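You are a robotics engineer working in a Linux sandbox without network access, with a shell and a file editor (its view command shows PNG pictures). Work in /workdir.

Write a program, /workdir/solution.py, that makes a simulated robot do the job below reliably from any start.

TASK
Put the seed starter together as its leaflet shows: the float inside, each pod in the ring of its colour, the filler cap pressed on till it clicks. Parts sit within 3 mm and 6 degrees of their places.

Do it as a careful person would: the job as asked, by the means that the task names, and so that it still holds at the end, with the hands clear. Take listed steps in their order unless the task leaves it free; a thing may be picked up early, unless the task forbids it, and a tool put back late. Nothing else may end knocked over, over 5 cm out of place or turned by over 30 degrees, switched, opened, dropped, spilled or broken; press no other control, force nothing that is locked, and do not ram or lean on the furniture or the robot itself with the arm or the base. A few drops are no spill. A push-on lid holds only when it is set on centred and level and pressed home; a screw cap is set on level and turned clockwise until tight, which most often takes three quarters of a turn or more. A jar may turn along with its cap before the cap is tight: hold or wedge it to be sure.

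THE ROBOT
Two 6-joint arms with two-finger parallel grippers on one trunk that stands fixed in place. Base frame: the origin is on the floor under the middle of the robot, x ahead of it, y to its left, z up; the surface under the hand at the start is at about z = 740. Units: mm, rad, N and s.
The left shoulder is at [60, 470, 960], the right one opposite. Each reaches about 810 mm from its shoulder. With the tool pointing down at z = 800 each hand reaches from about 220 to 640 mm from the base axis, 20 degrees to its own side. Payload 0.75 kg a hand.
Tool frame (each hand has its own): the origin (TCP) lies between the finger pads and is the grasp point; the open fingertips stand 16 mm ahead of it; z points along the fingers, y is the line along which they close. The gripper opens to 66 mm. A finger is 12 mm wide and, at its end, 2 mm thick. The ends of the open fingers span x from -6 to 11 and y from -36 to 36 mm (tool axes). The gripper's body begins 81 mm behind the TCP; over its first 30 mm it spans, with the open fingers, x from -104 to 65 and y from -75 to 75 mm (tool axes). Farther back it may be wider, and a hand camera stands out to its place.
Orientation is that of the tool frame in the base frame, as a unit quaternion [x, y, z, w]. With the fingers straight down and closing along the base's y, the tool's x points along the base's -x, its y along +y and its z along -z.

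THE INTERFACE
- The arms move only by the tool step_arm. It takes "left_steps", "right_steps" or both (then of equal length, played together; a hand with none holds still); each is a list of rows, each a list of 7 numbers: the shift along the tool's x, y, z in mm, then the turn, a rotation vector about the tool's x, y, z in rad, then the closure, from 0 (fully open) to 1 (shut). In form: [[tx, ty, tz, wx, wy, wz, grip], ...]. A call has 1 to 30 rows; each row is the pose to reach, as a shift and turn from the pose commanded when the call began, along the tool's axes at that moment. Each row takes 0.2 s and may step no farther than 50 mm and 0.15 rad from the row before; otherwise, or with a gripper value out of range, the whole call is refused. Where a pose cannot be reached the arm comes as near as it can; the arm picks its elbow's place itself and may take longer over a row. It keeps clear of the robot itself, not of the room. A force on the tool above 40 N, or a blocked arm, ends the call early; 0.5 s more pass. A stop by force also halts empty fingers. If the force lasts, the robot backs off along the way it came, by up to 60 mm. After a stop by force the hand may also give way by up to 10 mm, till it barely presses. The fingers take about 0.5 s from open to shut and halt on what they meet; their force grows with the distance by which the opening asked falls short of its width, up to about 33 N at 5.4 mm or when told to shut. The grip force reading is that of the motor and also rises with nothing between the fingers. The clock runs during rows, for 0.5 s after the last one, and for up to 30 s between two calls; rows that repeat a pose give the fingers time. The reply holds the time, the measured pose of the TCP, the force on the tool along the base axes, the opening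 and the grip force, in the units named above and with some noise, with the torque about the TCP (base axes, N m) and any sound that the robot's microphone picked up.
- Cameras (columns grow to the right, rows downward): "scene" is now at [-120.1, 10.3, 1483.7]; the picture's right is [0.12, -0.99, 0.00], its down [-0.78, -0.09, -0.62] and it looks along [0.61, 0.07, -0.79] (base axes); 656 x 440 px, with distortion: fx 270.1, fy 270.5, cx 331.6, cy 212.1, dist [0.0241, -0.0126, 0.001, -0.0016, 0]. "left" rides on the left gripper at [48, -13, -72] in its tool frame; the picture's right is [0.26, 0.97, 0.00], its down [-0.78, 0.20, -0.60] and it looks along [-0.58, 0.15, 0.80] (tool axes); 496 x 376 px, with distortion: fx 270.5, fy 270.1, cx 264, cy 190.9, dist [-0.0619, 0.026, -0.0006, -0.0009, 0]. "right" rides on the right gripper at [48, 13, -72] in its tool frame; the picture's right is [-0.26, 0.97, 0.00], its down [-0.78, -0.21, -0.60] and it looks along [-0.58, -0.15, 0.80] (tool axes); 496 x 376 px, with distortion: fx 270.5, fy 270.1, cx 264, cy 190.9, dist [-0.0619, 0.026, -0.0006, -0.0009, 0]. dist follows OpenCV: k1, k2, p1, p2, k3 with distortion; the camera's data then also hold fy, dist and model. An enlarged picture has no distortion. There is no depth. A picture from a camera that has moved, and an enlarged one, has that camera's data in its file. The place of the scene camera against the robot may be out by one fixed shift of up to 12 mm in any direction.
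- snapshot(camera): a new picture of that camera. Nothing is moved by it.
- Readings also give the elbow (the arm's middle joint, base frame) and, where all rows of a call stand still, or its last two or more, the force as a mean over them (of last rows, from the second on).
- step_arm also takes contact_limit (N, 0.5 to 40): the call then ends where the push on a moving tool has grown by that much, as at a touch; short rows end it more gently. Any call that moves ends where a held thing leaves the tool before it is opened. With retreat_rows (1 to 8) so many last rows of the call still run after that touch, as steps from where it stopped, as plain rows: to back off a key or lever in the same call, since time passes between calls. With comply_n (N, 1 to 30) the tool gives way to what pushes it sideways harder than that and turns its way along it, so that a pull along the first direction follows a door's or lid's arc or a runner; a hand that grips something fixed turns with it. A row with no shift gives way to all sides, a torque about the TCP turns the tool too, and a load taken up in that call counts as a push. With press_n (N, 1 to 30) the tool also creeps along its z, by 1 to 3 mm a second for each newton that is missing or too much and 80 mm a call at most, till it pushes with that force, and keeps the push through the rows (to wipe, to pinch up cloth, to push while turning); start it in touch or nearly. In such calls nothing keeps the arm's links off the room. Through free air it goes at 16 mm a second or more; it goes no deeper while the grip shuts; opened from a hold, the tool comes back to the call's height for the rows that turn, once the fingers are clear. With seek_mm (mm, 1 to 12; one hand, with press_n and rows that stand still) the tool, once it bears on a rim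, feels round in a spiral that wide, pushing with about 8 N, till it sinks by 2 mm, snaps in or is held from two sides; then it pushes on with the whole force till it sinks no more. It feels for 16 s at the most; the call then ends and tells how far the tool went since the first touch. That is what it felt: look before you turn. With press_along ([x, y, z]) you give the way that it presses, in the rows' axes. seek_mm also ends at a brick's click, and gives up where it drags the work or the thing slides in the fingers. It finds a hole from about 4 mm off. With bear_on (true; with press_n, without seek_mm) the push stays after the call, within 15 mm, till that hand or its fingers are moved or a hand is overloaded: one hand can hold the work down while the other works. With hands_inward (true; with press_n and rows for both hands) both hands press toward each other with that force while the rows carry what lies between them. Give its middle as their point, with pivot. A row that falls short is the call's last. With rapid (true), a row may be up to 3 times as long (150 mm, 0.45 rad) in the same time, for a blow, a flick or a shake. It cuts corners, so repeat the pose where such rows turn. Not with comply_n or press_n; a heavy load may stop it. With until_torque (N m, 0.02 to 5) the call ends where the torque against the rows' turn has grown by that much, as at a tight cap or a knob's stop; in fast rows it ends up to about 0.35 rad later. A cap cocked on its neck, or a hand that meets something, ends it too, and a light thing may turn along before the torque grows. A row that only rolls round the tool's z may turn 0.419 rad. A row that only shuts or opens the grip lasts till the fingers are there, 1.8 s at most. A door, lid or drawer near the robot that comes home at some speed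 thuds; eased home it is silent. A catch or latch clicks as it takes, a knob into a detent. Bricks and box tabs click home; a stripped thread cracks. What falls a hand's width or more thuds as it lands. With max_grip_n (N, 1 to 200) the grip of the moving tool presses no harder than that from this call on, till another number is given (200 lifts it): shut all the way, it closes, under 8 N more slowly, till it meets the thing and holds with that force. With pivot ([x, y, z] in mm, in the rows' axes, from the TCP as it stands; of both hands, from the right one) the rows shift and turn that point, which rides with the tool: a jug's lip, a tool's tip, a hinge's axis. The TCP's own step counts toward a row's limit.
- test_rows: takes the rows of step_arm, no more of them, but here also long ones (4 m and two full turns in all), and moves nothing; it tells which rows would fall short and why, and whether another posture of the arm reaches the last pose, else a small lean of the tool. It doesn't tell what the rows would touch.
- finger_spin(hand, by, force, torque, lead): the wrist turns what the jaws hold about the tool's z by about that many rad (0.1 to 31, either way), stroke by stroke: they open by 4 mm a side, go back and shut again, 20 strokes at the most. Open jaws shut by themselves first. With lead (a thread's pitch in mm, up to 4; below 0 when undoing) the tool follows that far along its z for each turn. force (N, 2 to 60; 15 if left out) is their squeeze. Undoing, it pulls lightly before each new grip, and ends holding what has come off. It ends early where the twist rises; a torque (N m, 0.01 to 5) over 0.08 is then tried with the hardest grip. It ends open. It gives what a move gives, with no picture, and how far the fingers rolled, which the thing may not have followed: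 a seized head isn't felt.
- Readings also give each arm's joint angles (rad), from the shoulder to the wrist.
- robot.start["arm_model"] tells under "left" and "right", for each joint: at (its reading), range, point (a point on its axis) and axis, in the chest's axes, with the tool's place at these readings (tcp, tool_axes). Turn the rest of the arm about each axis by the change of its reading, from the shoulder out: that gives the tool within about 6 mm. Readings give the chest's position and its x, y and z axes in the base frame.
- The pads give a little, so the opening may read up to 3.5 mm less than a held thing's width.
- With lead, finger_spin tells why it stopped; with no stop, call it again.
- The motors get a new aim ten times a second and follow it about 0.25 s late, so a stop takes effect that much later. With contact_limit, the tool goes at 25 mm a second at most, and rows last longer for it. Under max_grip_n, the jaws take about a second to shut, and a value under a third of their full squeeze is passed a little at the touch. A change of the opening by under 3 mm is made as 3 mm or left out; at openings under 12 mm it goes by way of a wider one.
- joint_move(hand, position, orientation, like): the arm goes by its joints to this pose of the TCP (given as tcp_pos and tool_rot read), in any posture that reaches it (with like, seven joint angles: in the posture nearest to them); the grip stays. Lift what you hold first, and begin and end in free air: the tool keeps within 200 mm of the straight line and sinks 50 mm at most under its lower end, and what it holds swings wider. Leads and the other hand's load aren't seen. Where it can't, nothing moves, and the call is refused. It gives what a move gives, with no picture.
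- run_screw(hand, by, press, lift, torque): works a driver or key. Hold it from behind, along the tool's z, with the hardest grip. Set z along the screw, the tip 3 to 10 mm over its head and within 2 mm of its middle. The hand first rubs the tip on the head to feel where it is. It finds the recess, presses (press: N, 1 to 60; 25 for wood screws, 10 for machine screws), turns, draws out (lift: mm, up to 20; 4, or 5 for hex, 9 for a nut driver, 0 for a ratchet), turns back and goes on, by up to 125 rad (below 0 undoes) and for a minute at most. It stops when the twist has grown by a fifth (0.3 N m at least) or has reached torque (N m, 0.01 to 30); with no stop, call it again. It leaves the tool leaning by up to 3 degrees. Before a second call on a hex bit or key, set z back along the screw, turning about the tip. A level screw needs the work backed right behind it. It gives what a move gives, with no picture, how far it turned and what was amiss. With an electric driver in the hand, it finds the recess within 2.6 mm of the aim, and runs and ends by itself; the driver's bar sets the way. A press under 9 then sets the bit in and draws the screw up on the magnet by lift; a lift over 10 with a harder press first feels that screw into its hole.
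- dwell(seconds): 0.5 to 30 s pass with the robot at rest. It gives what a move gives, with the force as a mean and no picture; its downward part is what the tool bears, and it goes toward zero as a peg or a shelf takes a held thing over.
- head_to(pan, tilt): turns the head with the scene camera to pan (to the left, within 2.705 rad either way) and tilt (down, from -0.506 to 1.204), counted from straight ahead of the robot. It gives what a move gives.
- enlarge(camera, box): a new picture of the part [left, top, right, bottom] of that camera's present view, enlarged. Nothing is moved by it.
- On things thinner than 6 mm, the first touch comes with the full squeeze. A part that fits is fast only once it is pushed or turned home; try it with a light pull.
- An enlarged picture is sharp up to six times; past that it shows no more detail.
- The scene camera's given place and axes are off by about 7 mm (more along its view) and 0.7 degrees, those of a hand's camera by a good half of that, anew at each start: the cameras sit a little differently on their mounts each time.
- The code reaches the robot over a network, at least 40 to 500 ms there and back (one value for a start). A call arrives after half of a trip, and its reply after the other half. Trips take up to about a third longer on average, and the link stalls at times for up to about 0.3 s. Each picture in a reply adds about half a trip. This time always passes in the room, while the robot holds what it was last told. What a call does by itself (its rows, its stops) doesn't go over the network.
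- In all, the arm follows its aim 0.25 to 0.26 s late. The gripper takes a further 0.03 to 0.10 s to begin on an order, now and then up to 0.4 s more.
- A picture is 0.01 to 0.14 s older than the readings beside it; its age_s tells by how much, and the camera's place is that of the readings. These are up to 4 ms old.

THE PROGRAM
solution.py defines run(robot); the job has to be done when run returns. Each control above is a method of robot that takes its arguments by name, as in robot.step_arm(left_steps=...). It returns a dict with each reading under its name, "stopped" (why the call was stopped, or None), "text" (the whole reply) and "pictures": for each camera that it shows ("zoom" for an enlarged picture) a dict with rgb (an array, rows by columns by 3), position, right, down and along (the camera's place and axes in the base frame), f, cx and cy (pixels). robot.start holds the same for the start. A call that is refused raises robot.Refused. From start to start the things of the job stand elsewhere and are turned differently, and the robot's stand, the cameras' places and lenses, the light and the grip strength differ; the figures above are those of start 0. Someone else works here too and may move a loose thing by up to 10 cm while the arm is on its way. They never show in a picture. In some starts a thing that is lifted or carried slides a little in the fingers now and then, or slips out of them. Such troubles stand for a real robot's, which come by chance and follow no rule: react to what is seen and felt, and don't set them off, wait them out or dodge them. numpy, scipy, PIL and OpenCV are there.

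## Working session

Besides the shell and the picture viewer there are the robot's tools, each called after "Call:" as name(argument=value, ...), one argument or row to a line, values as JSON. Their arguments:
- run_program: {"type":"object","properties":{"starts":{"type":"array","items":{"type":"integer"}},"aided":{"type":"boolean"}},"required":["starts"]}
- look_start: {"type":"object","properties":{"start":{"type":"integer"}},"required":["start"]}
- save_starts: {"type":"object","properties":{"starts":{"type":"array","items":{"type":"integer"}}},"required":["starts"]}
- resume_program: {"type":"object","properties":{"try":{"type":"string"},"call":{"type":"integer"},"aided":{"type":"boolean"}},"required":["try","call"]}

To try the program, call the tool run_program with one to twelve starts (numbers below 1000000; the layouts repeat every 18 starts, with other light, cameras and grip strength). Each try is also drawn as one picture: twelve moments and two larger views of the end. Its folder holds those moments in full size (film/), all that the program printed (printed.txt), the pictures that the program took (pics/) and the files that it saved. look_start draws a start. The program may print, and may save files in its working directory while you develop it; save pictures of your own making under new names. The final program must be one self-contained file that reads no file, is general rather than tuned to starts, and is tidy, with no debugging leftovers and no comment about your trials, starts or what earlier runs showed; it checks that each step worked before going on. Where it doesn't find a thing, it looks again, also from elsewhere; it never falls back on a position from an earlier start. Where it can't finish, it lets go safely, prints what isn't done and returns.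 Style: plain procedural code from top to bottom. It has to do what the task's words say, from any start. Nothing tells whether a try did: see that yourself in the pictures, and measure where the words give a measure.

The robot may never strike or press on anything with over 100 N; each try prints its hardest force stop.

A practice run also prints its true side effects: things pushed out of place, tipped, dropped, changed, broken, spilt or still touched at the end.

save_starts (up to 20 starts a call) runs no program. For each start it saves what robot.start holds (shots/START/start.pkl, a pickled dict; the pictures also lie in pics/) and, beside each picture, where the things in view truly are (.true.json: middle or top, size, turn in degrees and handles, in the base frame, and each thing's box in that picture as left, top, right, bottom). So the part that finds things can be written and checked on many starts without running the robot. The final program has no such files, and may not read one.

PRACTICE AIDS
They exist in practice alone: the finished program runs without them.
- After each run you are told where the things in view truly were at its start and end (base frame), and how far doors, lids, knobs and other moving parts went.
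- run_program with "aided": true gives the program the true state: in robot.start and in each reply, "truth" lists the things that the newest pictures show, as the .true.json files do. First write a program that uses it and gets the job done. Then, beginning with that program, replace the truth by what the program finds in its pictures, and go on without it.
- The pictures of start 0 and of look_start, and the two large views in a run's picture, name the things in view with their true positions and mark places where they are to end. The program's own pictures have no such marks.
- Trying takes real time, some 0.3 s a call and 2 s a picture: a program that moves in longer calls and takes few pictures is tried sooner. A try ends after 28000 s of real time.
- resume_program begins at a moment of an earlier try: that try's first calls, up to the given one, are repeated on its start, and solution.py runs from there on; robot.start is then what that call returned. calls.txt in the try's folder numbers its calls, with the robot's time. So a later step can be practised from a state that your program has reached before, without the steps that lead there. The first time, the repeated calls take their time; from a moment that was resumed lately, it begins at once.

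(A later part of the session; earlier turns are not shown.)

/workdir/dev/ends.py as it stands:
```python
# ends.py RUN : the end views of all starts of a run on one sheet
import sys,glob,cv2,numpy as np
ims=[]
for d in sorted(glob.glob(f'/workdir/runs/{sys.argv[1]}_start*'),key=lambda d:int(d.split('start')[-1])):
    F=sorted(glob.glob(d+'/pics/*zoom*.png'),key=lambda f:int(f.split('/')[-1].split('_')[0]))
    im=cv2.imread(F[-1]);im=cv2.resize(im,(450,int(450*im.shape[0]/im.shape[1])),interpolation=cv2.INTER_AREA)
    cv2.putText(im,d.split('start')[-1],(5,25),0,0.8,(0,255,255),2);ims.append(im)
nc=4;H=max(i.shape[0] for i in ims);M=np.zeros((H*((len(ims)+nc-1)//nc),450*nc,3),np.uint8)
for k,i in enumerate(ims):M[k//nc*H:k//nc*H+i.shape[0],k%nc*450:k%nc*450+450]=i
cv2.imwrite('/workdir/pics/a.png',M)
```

```bash
cd /workdir && ls && ls runs | tail -15 && wc -l src/*.py && diff -r src /tmp/src_035 && echo same; python3 dev/ends.py 035; ls -la pics/a.png
```

```text
dev
pics
runs
shots
solution.py
src
start0
034_start84
034_start85
034_start86
035_start87
035_start88
035_start89
035_start90
035_start91
035_start92
035_start93
035_start94
035_start95
035_start96
035_start97
035_start98
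    84 src/10_geom.py
   242 src/20_arm.py
   353 src/30_vision.py
   103 src/40_parts.py
   117 src/50_views.py
   491 src/60_world.py
   323 src/70_moves.py
   585 src/80_job.py
  2298 total
same
-rw-r--r-- 1 agent agent 1942363 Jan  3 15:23 pics/a.png
```

View /workdir/pics/a.png

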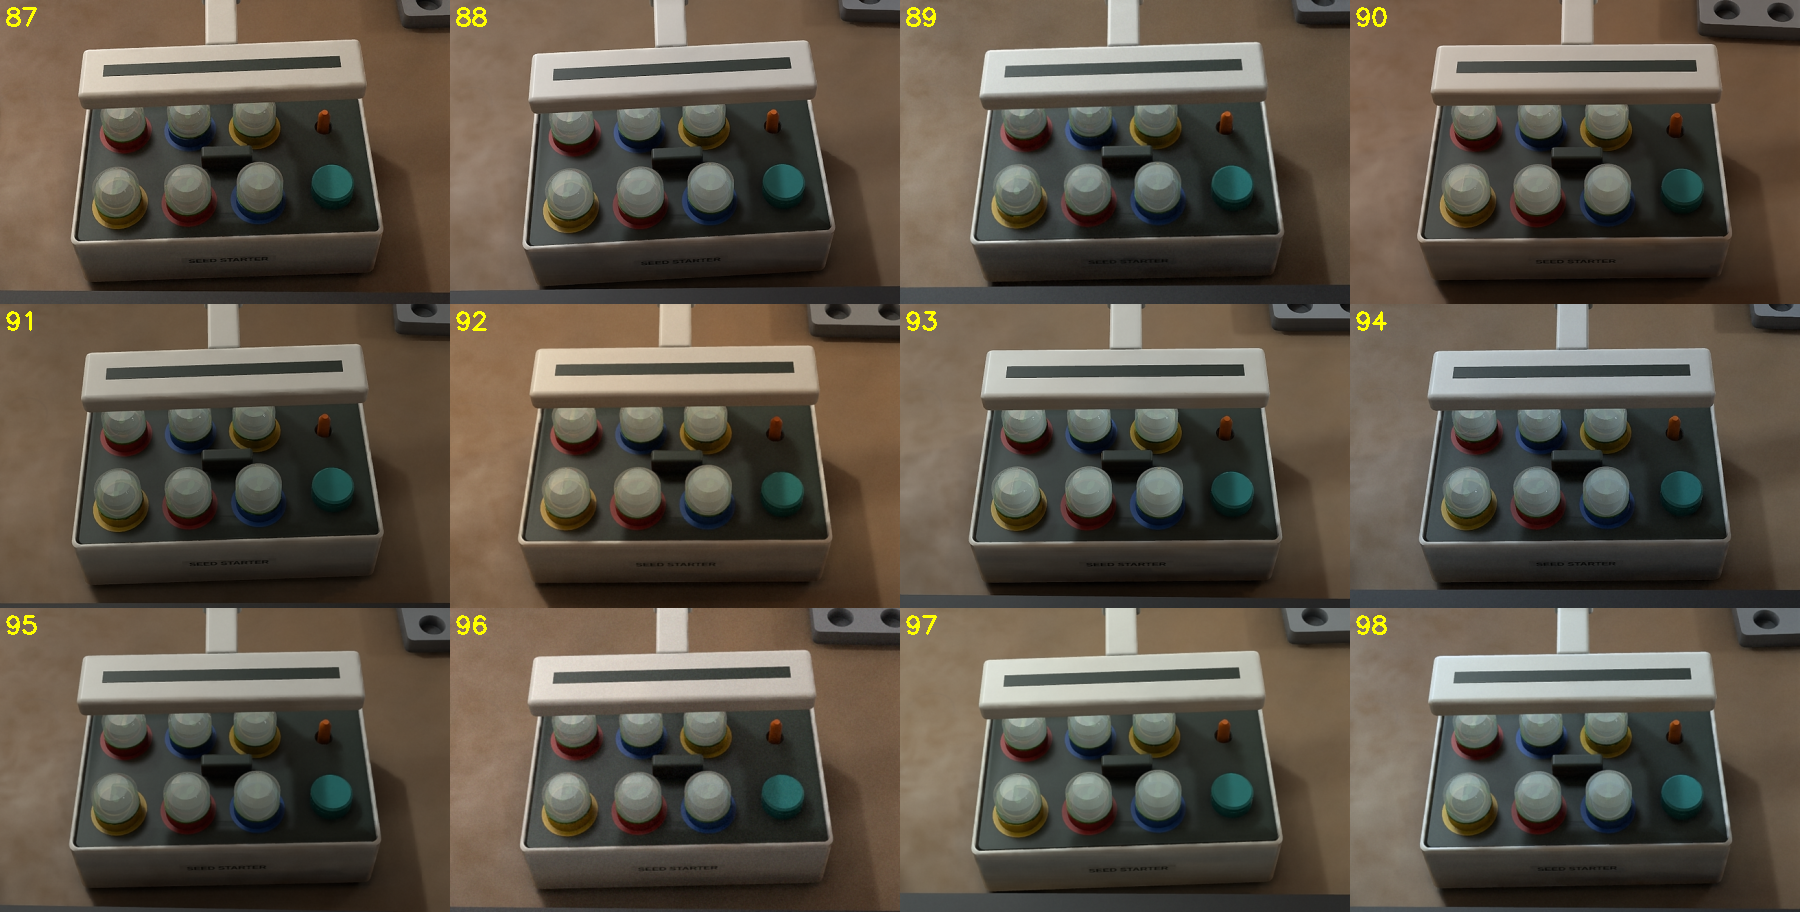

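```bash
cd /workdir && cat dev/build.sh && dev/build.sh final && wc solution.py && sed -n 1,420p solution.py
```

```text
#!/bin/bash
# build.sh [python line]  -> development build ; build.sh final -> clean build
cd /workdir
if [ "$1" = final ]; then cat src/*.py | grep -v '#D$' > solution.py; else (cat src/*.py dev/hooks.py; echo "$1") > solution.py; fi
python3 -m py_compile solution.py && rm -rf __pycache__
  2256  14809 112378 solution.py
from contextlib import suppress
from functools import cache
from itertools import islice, product

import cv2
import numpy as np
from scipy.linalg import block_diag
from scipy.optimize import linear_sum_assignment
from scipy.spatial import cKDTree
from scipy.spatial.transform import Rotation

# ---------------------------------------------------------------- poses (4 x 4 matrices, mm)

DEGREES = np.r_[1, 1, 1, [np.pi / 180] * 3]


def rot(vector):
    return Rotation.from_rotvec(vector).as_matrix()


def rotvec(R):
    return Rotation.from_matrix(R).as_rotvec()


def rx(a):
    c, s = np.cos(a), np.sin(a)
    return np.array([[1, 0, 0], [0, c, -s], [0, s, c]])


def ry(a):
    c, s = np.cos(a), np.sin(a)
    return np.array([[c, 0, s], [0, 1, 0], [-s, 0, c]])


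def rz(a):
    c, s = np.cos(a), np.sin(a)
    return np.array([[c, -s, 0], [s, c, 0], [0, 0, 1]])


def pose(p=(0, 0, 0), R=None):
    T = np.eye(4)
    T[:3, 3] = p
    if R is not None:
        T[:3, :3] = R
    return T


def inv(T):
    return np.linalg.inv(T)


def apply(T, points):
    return np.asarray(points, float) @ T[:3, :3].T + T[:3, 3]


def shifted(T, shift):
    return pose(T[:3, 3] + shift, T[:3, :3])


def nudged(T, step):
    """T moved by step = (shift, turn about its own origin), both along the outer axes."""
    return pose(T[:3, 3] + step[:3], rot(step[3:]) @ T[:3, :3])


def difference(A, B):
    """The step that takes B to A."""
    return np.r_[A[:3, 3] - B[:3, 3], rotvec(A[:3, :3] @ B[:3, :3].T)]


def yaw_of(T):
    return np.arctan2(T[1, 0] - T[0, 1], T[0, 0] + T[1, 1])


def lean_of(T):
    return np.arccos(np.clip(T[2, 2], -1, 1))


def unit(v):
    return v / (np.linalg.norm(v, axis=-1, keepdims=True) + 1e-12)


def norm(v):
    return float(np.linalg.norm(v))


# ---------------------------------------------------------------- the arms

HANDS = ("left", "right")
OTHER = {"left": "right", "right": "left"}
SHOULDER = {"left": np.array([60.0, 470, 960]), "right": np.array([60.0, -470, 960])}
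UPPER_ARM, FOREARM, HAND = np.array([59.55, 0, 300]), 300.0, 199.7
WRIST_TO_TOOL = np.array([[0, 0, 1.0], [0, 1, 0], [-1, 0, 0]])
JOINT_LAG = np.array([[-2, 4, 2, -2, -5, -2], [3, 27, 18, 2, 6, 2]]) * 1e-3  # reading less command: rising, falling
JOINT_JUMP = np.array([2.5, 3, 3.5, 3, 3.5, 3]) * 1e-3  # how far a sticking joint lands from its aim
STIFFNESS = np.array([43, 265, 227, 10, 37, 10]) * 1e3  # N mm a radian
ERRORS = np.r_[[0.03] * 6, np.tile(DEGREES, 2) * np.repeat([5, 0.5, 3, 1], 3)]  # likely sizes: joints, base, tool
SIGHTING = np.repeat([1.8, 0.7], 3)  # how far one sighting of the tool strays from them
MIDDLE = np.array([450.0, 0, 800])
PARK = np.array([0, 0.1, 1.5, 0, 1.45, 0])
ARM = {}


class Setback(Exception):
    """A step did not go as planned."""


def forward(hand, q):
    upper = rz(q[0]) @ ry(q[1])
    fore = upper @ ry(q[2] - np.pi / 2)
    wrist = fore @ rx(q[3]) @ ry(q[4]) @ rx(q[5])
    return pose(SHOULDER[hand] + upper @ UPPER_ARM + fore[:, 0] * FOREARM + wrist[:, 0] * HAND, wrist @ WRIST_TO_TOOL)


def backward(hand, T):
    """The joint angles for a tool pose as it would be read, and the wrist's distance from the shoulder."""
    wrist = T[:3, 3] - T[:3, 2] * HAND - SHOULDER[hand]
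    upper, stretch = norm(UPPER_ARM), norm(wrist)
    d = np.clip(stretch, 100, upper + FOREARM - 1)
    waist, rise = np.arctan2(wrist[1], wrist[0]), np.arctan2(wrist[2], np.hypot(wrist[0], wrist[1]))
    shoulder = np.arctan2(UPPER_ARM[2], UPPER_ARM[0]) - rise \
        - np.arccos((upper ** 2 + d * d - FOREARM ** 2) / (2 * upper * d))
    pitch = np.arccos((FOREARM ** 2 + d * d - upper ** 2) / (2 * FOREARM * d)) - rise
    M = (rz(waist) @ ry(pitch)).T @ T[:3, :3] @ WRIST_TO_TOOL.T
    return np.array([waist, shoulder, pitch + np.pi / 2 - shoulder, np.arctan2(M[1, 0], -M[2, 0]),
                     np.arccos(np.clip(M[0, 0], -1, 1)), np.arctan2(M[0, 1], M[0, 2])]), stretch


def effect_of_joints(hand, q, tip):
    """The step of a point of the tool for each radian of each joint."""
    here = forward(hand, q) @ pose(tip)
    return np.stack([difference(forward(hand, q + 1e-4 * e) @ pose(tip), here) / 1e-4 for e in np.eye(6)], axis=1)


def expected(hand, read):
    """The pose of a tool that reads so, by what is learnt of the errors of its joints, its base and its own mount."""
    arm = ARM[hand]
    return arm["base"] @ forward(hand, backward(hand, read)[0] + arm["errors"][:6]) @ arm["tip"]


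def effect_of_errors(hand):
    """How these errors move the tool as it stands."""
    arm, base = ARM[hand], np.eye(6)
    base[:3, 3:] = np.cross(np.eye(3), arm["read"][:3, 3] - MIDDLE).T
    return np.c_[effect_of_joints(hand, arm["q"], (0, 0, 0)), base, np.kron(np.eye(2), arm["read"][:3, :3])]


def true_pose(hand, read):
    T = expected(hand, read)
    return pose(T[:3, 3] + ARM[hand]["shift"], T[:3, :3] @ ARM[hand]["twist"])


def joints(hand, T):
    """The joint readings for a true tool pose, and the wrist's distance from the shoulder."""
    arm = ARM[hand]
    T = pose(T[:3, 3] - arm["shift"], T[:3, :3] @ arm["twist"].T)
    q, stretch = backward(hand, inv(arm["base"]) @ T @ inv(arm["tip"]))
    return q - arm["errors"][:6], stretch


def tool(hand):
    """Where the tool truly is, by its reading and what the cameras showed of its error."""
    return true_pose(hand, ARM[hand]["read"])


def learn(hand, T):
    """Updates the arm's errors by a sighting of the tool at T. A surprising sighting counts less."""
    arm, effect = ARM[hand], effect_of_errors(hand)
    surprise, spread = difference(T, expected(hand, arm["read"])), effect @ arm["spread"] @ effect.T
    noise = np.diag((SIGHTING * DEGREES) ** 2)
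    noise *= max(1, surprise @ np.linalg.solve(spread + noise, surprise) / 5)
    gain = arm["spread"] @ effect.T @ inv(spread + noise)
    arm["sightings"] += 1
    arm["errors"], arm["spread"] = arm["errors"] + gain @ surprise, arm["spread"] - gain @ effect @ arm["spread"]
    arm["base"], arm["tip"] = nudged(pose(MIDDLE), arm["errors"][6:12]) @ pose(-MIDDLE), nudged(pose(), arm["errors"][12:])


def correct(hand, T):
    """Takes T for the true pose of the tool as it stands."""
    arm, guess = ARM[hand], expected(hand, ARM[hand]["read"])
    arm["shift"], arm["twist"] = T[:3, 3] - guess[:3, 3], guess[:3, :3].T @ T[:3, :3]
    arm["seen"] = arm["read"]
    if arm["held"]:
        arm["held"]["T"] = T @ arm["hold"]


def way_unseen(hand):
    """How far the tool went since it was last seen."""
    step = difference(ARM[hand]["read"], ARM[hand]["seen"])
    return norm(step[:3]) + 300 * norm(step[3:])


def doubt(hand):
    """How sure the tool's pose is (3 x mm, 3 x degrees)."""
    effect = effect_of_errors(hand)
    most = np.sqrt((np.diag(effect @ ARM[hand]["spread"] @ effect.T) / DEGREES ** 2).reshape(2, 3).max(axis=1))
    return np.repeat(np.minimum((0.8, 0.3) + way_unseen(hand) * np.array([0.03, 0.008]),
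                                np.hypot(most, (2.2, 0.6)).clip(0, (9, 3.5))), 3)


def strain(hand, T):
    """How awkward a true tool pose is for the arm; from 1 on it is not used."""
    q, stretch = joints(hand, T)
    return max((stretch - 500) / 94, (0.6 - q[4]) / 0.42, (q[4] - 1.6) / 0.45, (0.25 - q[1]) / 0.23,
               (q[1] - 0.9) / 0.28, (q[2] - 2.3) / 0.6, abs(q[3]) - 0.4, (abs(q[5]) - 1.5) / 1.3,
               (abs(q[0]) - 1.3) / 0.4, 0)


def take_in(reply):
    for hand in HANDS:
        arm = ARM[hand]
        arm["angles"] = reply[hand + "_joint angles"]
        arm["q"] = np.delete(arm["angles"], 2) * ([-1, 1, 1, -1, 1, -1] if hand == "left" else 1)
        arm["read"] = pose(reply[hand + "_tcp_pos"], forward(hand, arm["q"])[:3, :3])
        arm["gap"] = reply[hand + "_finger_gap"]
        arm["force"] = np.array(reply[hand + "_contact_force"])
        if arm["held"]:
            arm["held"]["T"] = tool(hand) @ arm["hold"]
    return reply


def take_command(robot, hand):
    """Makes the commanded pose known, by commanding one just over the pose that is read, or else nearer to rest."""
    arm = ARM[hand]
    for share in (0, 0.05, 0.15, 0.3):
        arm["command"] = shifted(forward(hand, arm["q"] + share * (PARK - arm["q"])), (0, 0, 10))
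        with suppress(robot.Refused):
            take_in(robot.joint_move(hand=hand, position=arm["command"][:3, 3].tolist(), like=arm["angles"],
                                     orientation=Rotation.from_matrix(arm["command"][:3, :3]).as_quat().tolist()))
            arm["stopped"] = False
            return
    raise Setback(f"the {hand} arm is stuck")


def command_for(hand, q):
    """The commanded pose for joint angles, which must be within the joints' ranges, or nearly."""
    within = np.clip(q, *ARM[hand]["range"].T)
    if np.abs(within - q).max() > 0.05:
        raise Setback(f"the {hand} arm cannot reach so far")
    return forward(hand, within)


def play(robot, hand, commands, **options):
    """Sends commanded poses as rows."""
    arm = ARM[hand]
    poses = [arm["command"]]
    for T in commands:
        start, step = poses[-1], difference(T, poses[-1])
        count = int(max(norm(step[:3]) / 48, norm(step[3:]) / 0.14)) + 1
        poses += [nudged(start, step * (k + 1) / count) for k in range(count)]
    for first in range(1, len(poses), 30):
        chunk = [inv(arm["command"]) @ T for T in poses[first:first + 30]]
        rows = [[*map(float, T[:3, 3]), *map(float, rotvec(T[:3, :3])), arm["grip"]] for T in chunk]
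        reply = take_in(robot.step_arm(**{hand + "_steps": rows}, **options))
        arm["clicked"] |= "snap" in reply["text"] or "click" in reply["text"]
        arm["command"] = poses[first:first + 30][-1]
        arm["stopped"] = reply["stopped"] or "out of reach" in reply["text"] and "a pose is out of reach"
        if arm["stopped"]:
            raise Setback(f"the {hand} arm was stopped: {arm['stopped']}")


def follow(robot, hand, path, push=None, tip=(0, 0, 0)):
    """Goes through joint angles, commanding each joint ahead by what its friction will hold it back.
    With push, the joints are also wound up so that the point tip of the tool presses down with that force."""
    arm = ARM[hand]
    last, lag = arm["q"], arm["q"] - backward(hand, arm["command"])[0]
    lag = np.clip(lag, arm["lag"][0] - 0.005, arm["lag"][1] + 0.005)
    commands, run = [], np.zeros(6)
    for q, force in zip(path, np.broadcast_to(push or 0 if np.ndim(push) == 0 else push, len(path))):
        move = q - last
        lag += np.clip(np.where(move > 0, *arm["lag"]) - lag, -6 * np.abs(move), 6 * np.abs(move))
        run = np.where(run * move >= 0, run, 0) + move
        wound = effect_of_joints(hand, q, tip)[2] * force / STIFFNESS if force else 0
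        commands.append(command_for(hand, q - lag - wound))
        last = q
    play(robot, hand, commands)
    if push is None:
        miss = np.clip(arm["q"] - last, -0.01, 0.01)
        arm["lag"] += 0.25 * miss * np.array([run > 0.015, run < -0.015])


def eased(count):
    s = np.arange(1, count + 1) / count
    return 0.35 * s + 0.65 * s * s * (3 - 2 * s)


def glide(robot, hand, goal, pace=20.0, **options):
    """Takes the tool straight to a true pose, by about pace mm a row."""
    start = tool(hand)
    step = difference(goal, start)
    count = int(max(norm(step[:3]), 300 * norm(step[3:])) / pace) + 2
    follow(robot, hand, [joints(hand, nudged(start, step * s))[0] for s in eased(count)], **options)


def settle(robot, hand, goal, tip, leeway, tries=8):
    """Brings the point tip of the tool to within leeway (3 x mm, 3 x degrees) of its place in the goal pose.
    The joints move in small jumps, so each try moves only those of them that promise the best result."""
    arm = ARM[hand]
    scale, before = np.array(leeway, float) * DEGREES, np.inf
    for attempt in range(tries + 1):
        miss = difference(goal @ pose(tip), tool(hand) @ pose(tip)) / scale
        if max(norm(miss[:2]), *np.abs(miss[2:])) < 1 or attempt == tries:
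            return
        left = (miss * scale)[:3]
        if norm(left) > 8 and norm(left - before) < 0.25 * norm(left):
            raise Setback(f"the {hand} hand is held up by something")
        before = left
        effect = effect_of_joints(hand, arm["q"], tip) / scale[:, None]
        options = []
        for subset in range(1, 64):
            used = (subset >> np.arange(6)) & 1
            A = effect * used
            move = np.linalg.solve(A.T @ A + np.eye(6) * 100, A.T @ miss)
            options.append((np.sum((miss - A @ move) ** 2) + np.sum((A * JOINT_JUMP) ** 2), subset, move))
        move = min(options)[2]
        command = backward(hand, arm["command"])[0]
        slack = (arm["q"] - command - np.where(move > 0, *arm["lag"])) * np.sign(move)
        command += move + np.sign(move) * np.maximum(slack, 0) * (np.abs(move) > 5e-4)
        play(robot, hand, [command_for(hand, command)])


def set_jaws(robot, hand, gap, force=200):
    """Opens the jaws to gap, or with gap 0 shuts them with that force."""
    ARM[hand]["grip"] = float(np.clip(1 - gap / 66, 0, 1))
    play(robot, hand, [ARM[hand]["command"]] * (1 if gap else 3), max_grip_n=force)

# ---------------------------------------------------------------- solids and their visible edges


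def solid(profile, at=(0, 0, 0), core=(0, 0), rim=None, lines=None, hides=True, fine=False):
    """A profile [(r, z), ...], material on its left, swept round a rectangle of half sizes core.

    rim is the colour by which its outline is known; lines gives {corner: (colour, side)} for edges
    within the outline, where side is 1 if that colour lies before the corner and -1 if after it.
    A fine solid is looked for only in close pictures."""
    profile = np.array(profile, float)
    low, size = profile[:, 1].min(), np.array([profile[:, 0].max(), np.ptp(profile[:, 1])])
    section = np.zeros((int(size[1] * 4) + 1, int(size[0] * 4) + 1), np.uint8)
    cv2.fillPoly(section, [np.round((profile - (0, low)) * 4).astype(np.int32)], 1)
    return dict(profile=profile, frame=pose(at), core=np.array(core, float), rim=rim, lines=lines or {},
                hides=hides, fine=fine, section=section, low=low,
                box=np.array([[*(-size[0] - np.array(core)), low], [*(size[0] + np.array(core)), low + size[1]]]))


def wire(start, end, out, colour):
    """A single straight edge, with colour on the side away from out."""
    ends = np.array([start, end], float)
    return dict(ends=ends, out=np.array(out, float), colour=colour, frame=pose(), hides=False, fine=False,
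                box=np.sort(ends, axis=0))


def inside(part, points):
    """Which of the points (in the solid's frame) lie in its material."""
    r = np.hypot(*np.maximum(np.abs(points[:, :2]) - part["core"], 0).T)
    column, row = np.round(r * 4).astype(int), np.round((points[:, 2] - part["low"]) * 4).astype(int)
    near = (row >= 0) & (row < part["section"].shape[0]) & (column < part["section"].shape[1])
    near[near] = part["section"][row[near], column[near]] > 0
    return near


def outline(core, radius, spacing):
    """Points round a core rectangle, with their outward directions."""
    count = max(2, int(np.ceil(radius * np.pi / 2 / spacing)))
    bases, directions = [], []
    corners = core * np.array([[1, 1], [-1, 1], [-1, -1], [1, -1], [1, 1]])
    for k in range(4):
        turn = (k + (np.arange(count) + 0.5) / count) * np.pi / 2
        length = int(round(norm(corners[k + 1] - corners[k]) / spacing))
        along = (np.arange(length)[:, None] + 0.5) / max(length, 1)
        bases += [np.tile(corners[k], (count, 1)), corners[k] + along * (corners[k + 1] - corners[k])]
        turn = np.r_[turn, np.full(length, (k + 1) * np.pi / 2)]
        directions.append(np.c_[np.cos(turn), np.sin(turn)])
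    return np.vstack(bases), np.vstack(directions)


def solid_edges(part, eye, spacing):
    """The edges of a solid as seen from eye: a list of (points, tangents, outward ways, colour, is outline)."""
    if "ends" in part:
        start, end = part["ends"]
        count = int(norm(end - start) / spacing) + 1
        return [(start + (np.arange(count)[:, None] + 0.5) / count * (end - start),
                 np.tile(unit(end - start), (count, 1)), np.tile(part["out"], (count, 1)), part["colour"], False)]
    profile, found = part["profile"], []
    step = unit(np.diff(profile, axis=0))
    normal = np.c_[step[:, 1], -step[:, 0]]
    for i in range(len(profile)):
        line = part["lines"].get(i)
        if profile[i, 0] + part["core"].max() < 1 or not (line or part["rim"]):
            continue
        before, after = max(i - 1, 0), min(i, len(step) - 1)
        base, way = outline(part["core"], profile[i, 0], spacing)
        points = np.c_[base + way * profile[i, 0], np.full(len(way), profile[i, 1])]
        tangents = np.c_[-way[:, 1], way[:, 0], np.zeros(len(way))]
        faces = [np.c_[way * normal[k, 0], np.full(len(way), normal[k, 1])] for k in (before, after)]
        seen = [np.sum(face * unit(eye - points), axis=1) for face in faces]
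        if part["rim"] and step[before, 0] * step[after, 1] - step[before, 1] * step[after, 0] > 0:
            keep = seen[0] * seen[1] < 0
            found.append((points[keep], tangents[keep], (faces[0] + faces[1])[keep], part["rim"], True))
        if line:
            keep = (seen[0] > 0.03) & (seen[1] > 0.03) if line[0] == "any" or before == after \
                else seen[0 if line[1] > 0 else 1] > 0.03
            k = before if line[1] > 0 else after
            out = np.c_[way * step[k, 0], np.full(len(way), step[k, 1])] * line[1]
            found.append((points[keep], tangents[keep], out[keep], line[0], False))
    for k in range(len(step) if part["rim"] else 0):
        if normal[k, 0] < 0.2:
            continue
        length = norm(profile[k + 1] - profile[k])
        count = int(round(length / spacing))
        run = profile[k] + (np.arange(count)[:, None] + 0.5) / max(count, 1) * (profile[k + 1] - profile[k])
        for corner in np.unique(part["core"] * np.array([[1, 1], [-1, 1], [-1, -1], [1, -1]]) + 0.0, axis=0):
            to_eye = eye[:2] - corner
            c = (profile[k, 0] - normal[k, 1] * (eye[2] - profile[k, 1]) / normal[k, 0]) / (norm(to_eye) + 1e-9)
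            for turn in (np.arctan2(to_eye[1], to_eye[0]) + np.array([-1, 1]) * np.arccos(c)) if abs(c) < 1 else []:
                way = np.array([np.cos(turn), np.sin(turn)])
                if count and np.all(way * corner >= 0):
                    found.append((np.c_[corner + run[:, :1] * way, run[:, 1]],
                                  np.tile(np.r_[way * step[k, 0], step[k, 1]], (count, 1)),
                                  np.tile(np.r_[way * normal[k, 0], normal[k, 1]], (count, 1)), part["rim"], True))
    return found
```

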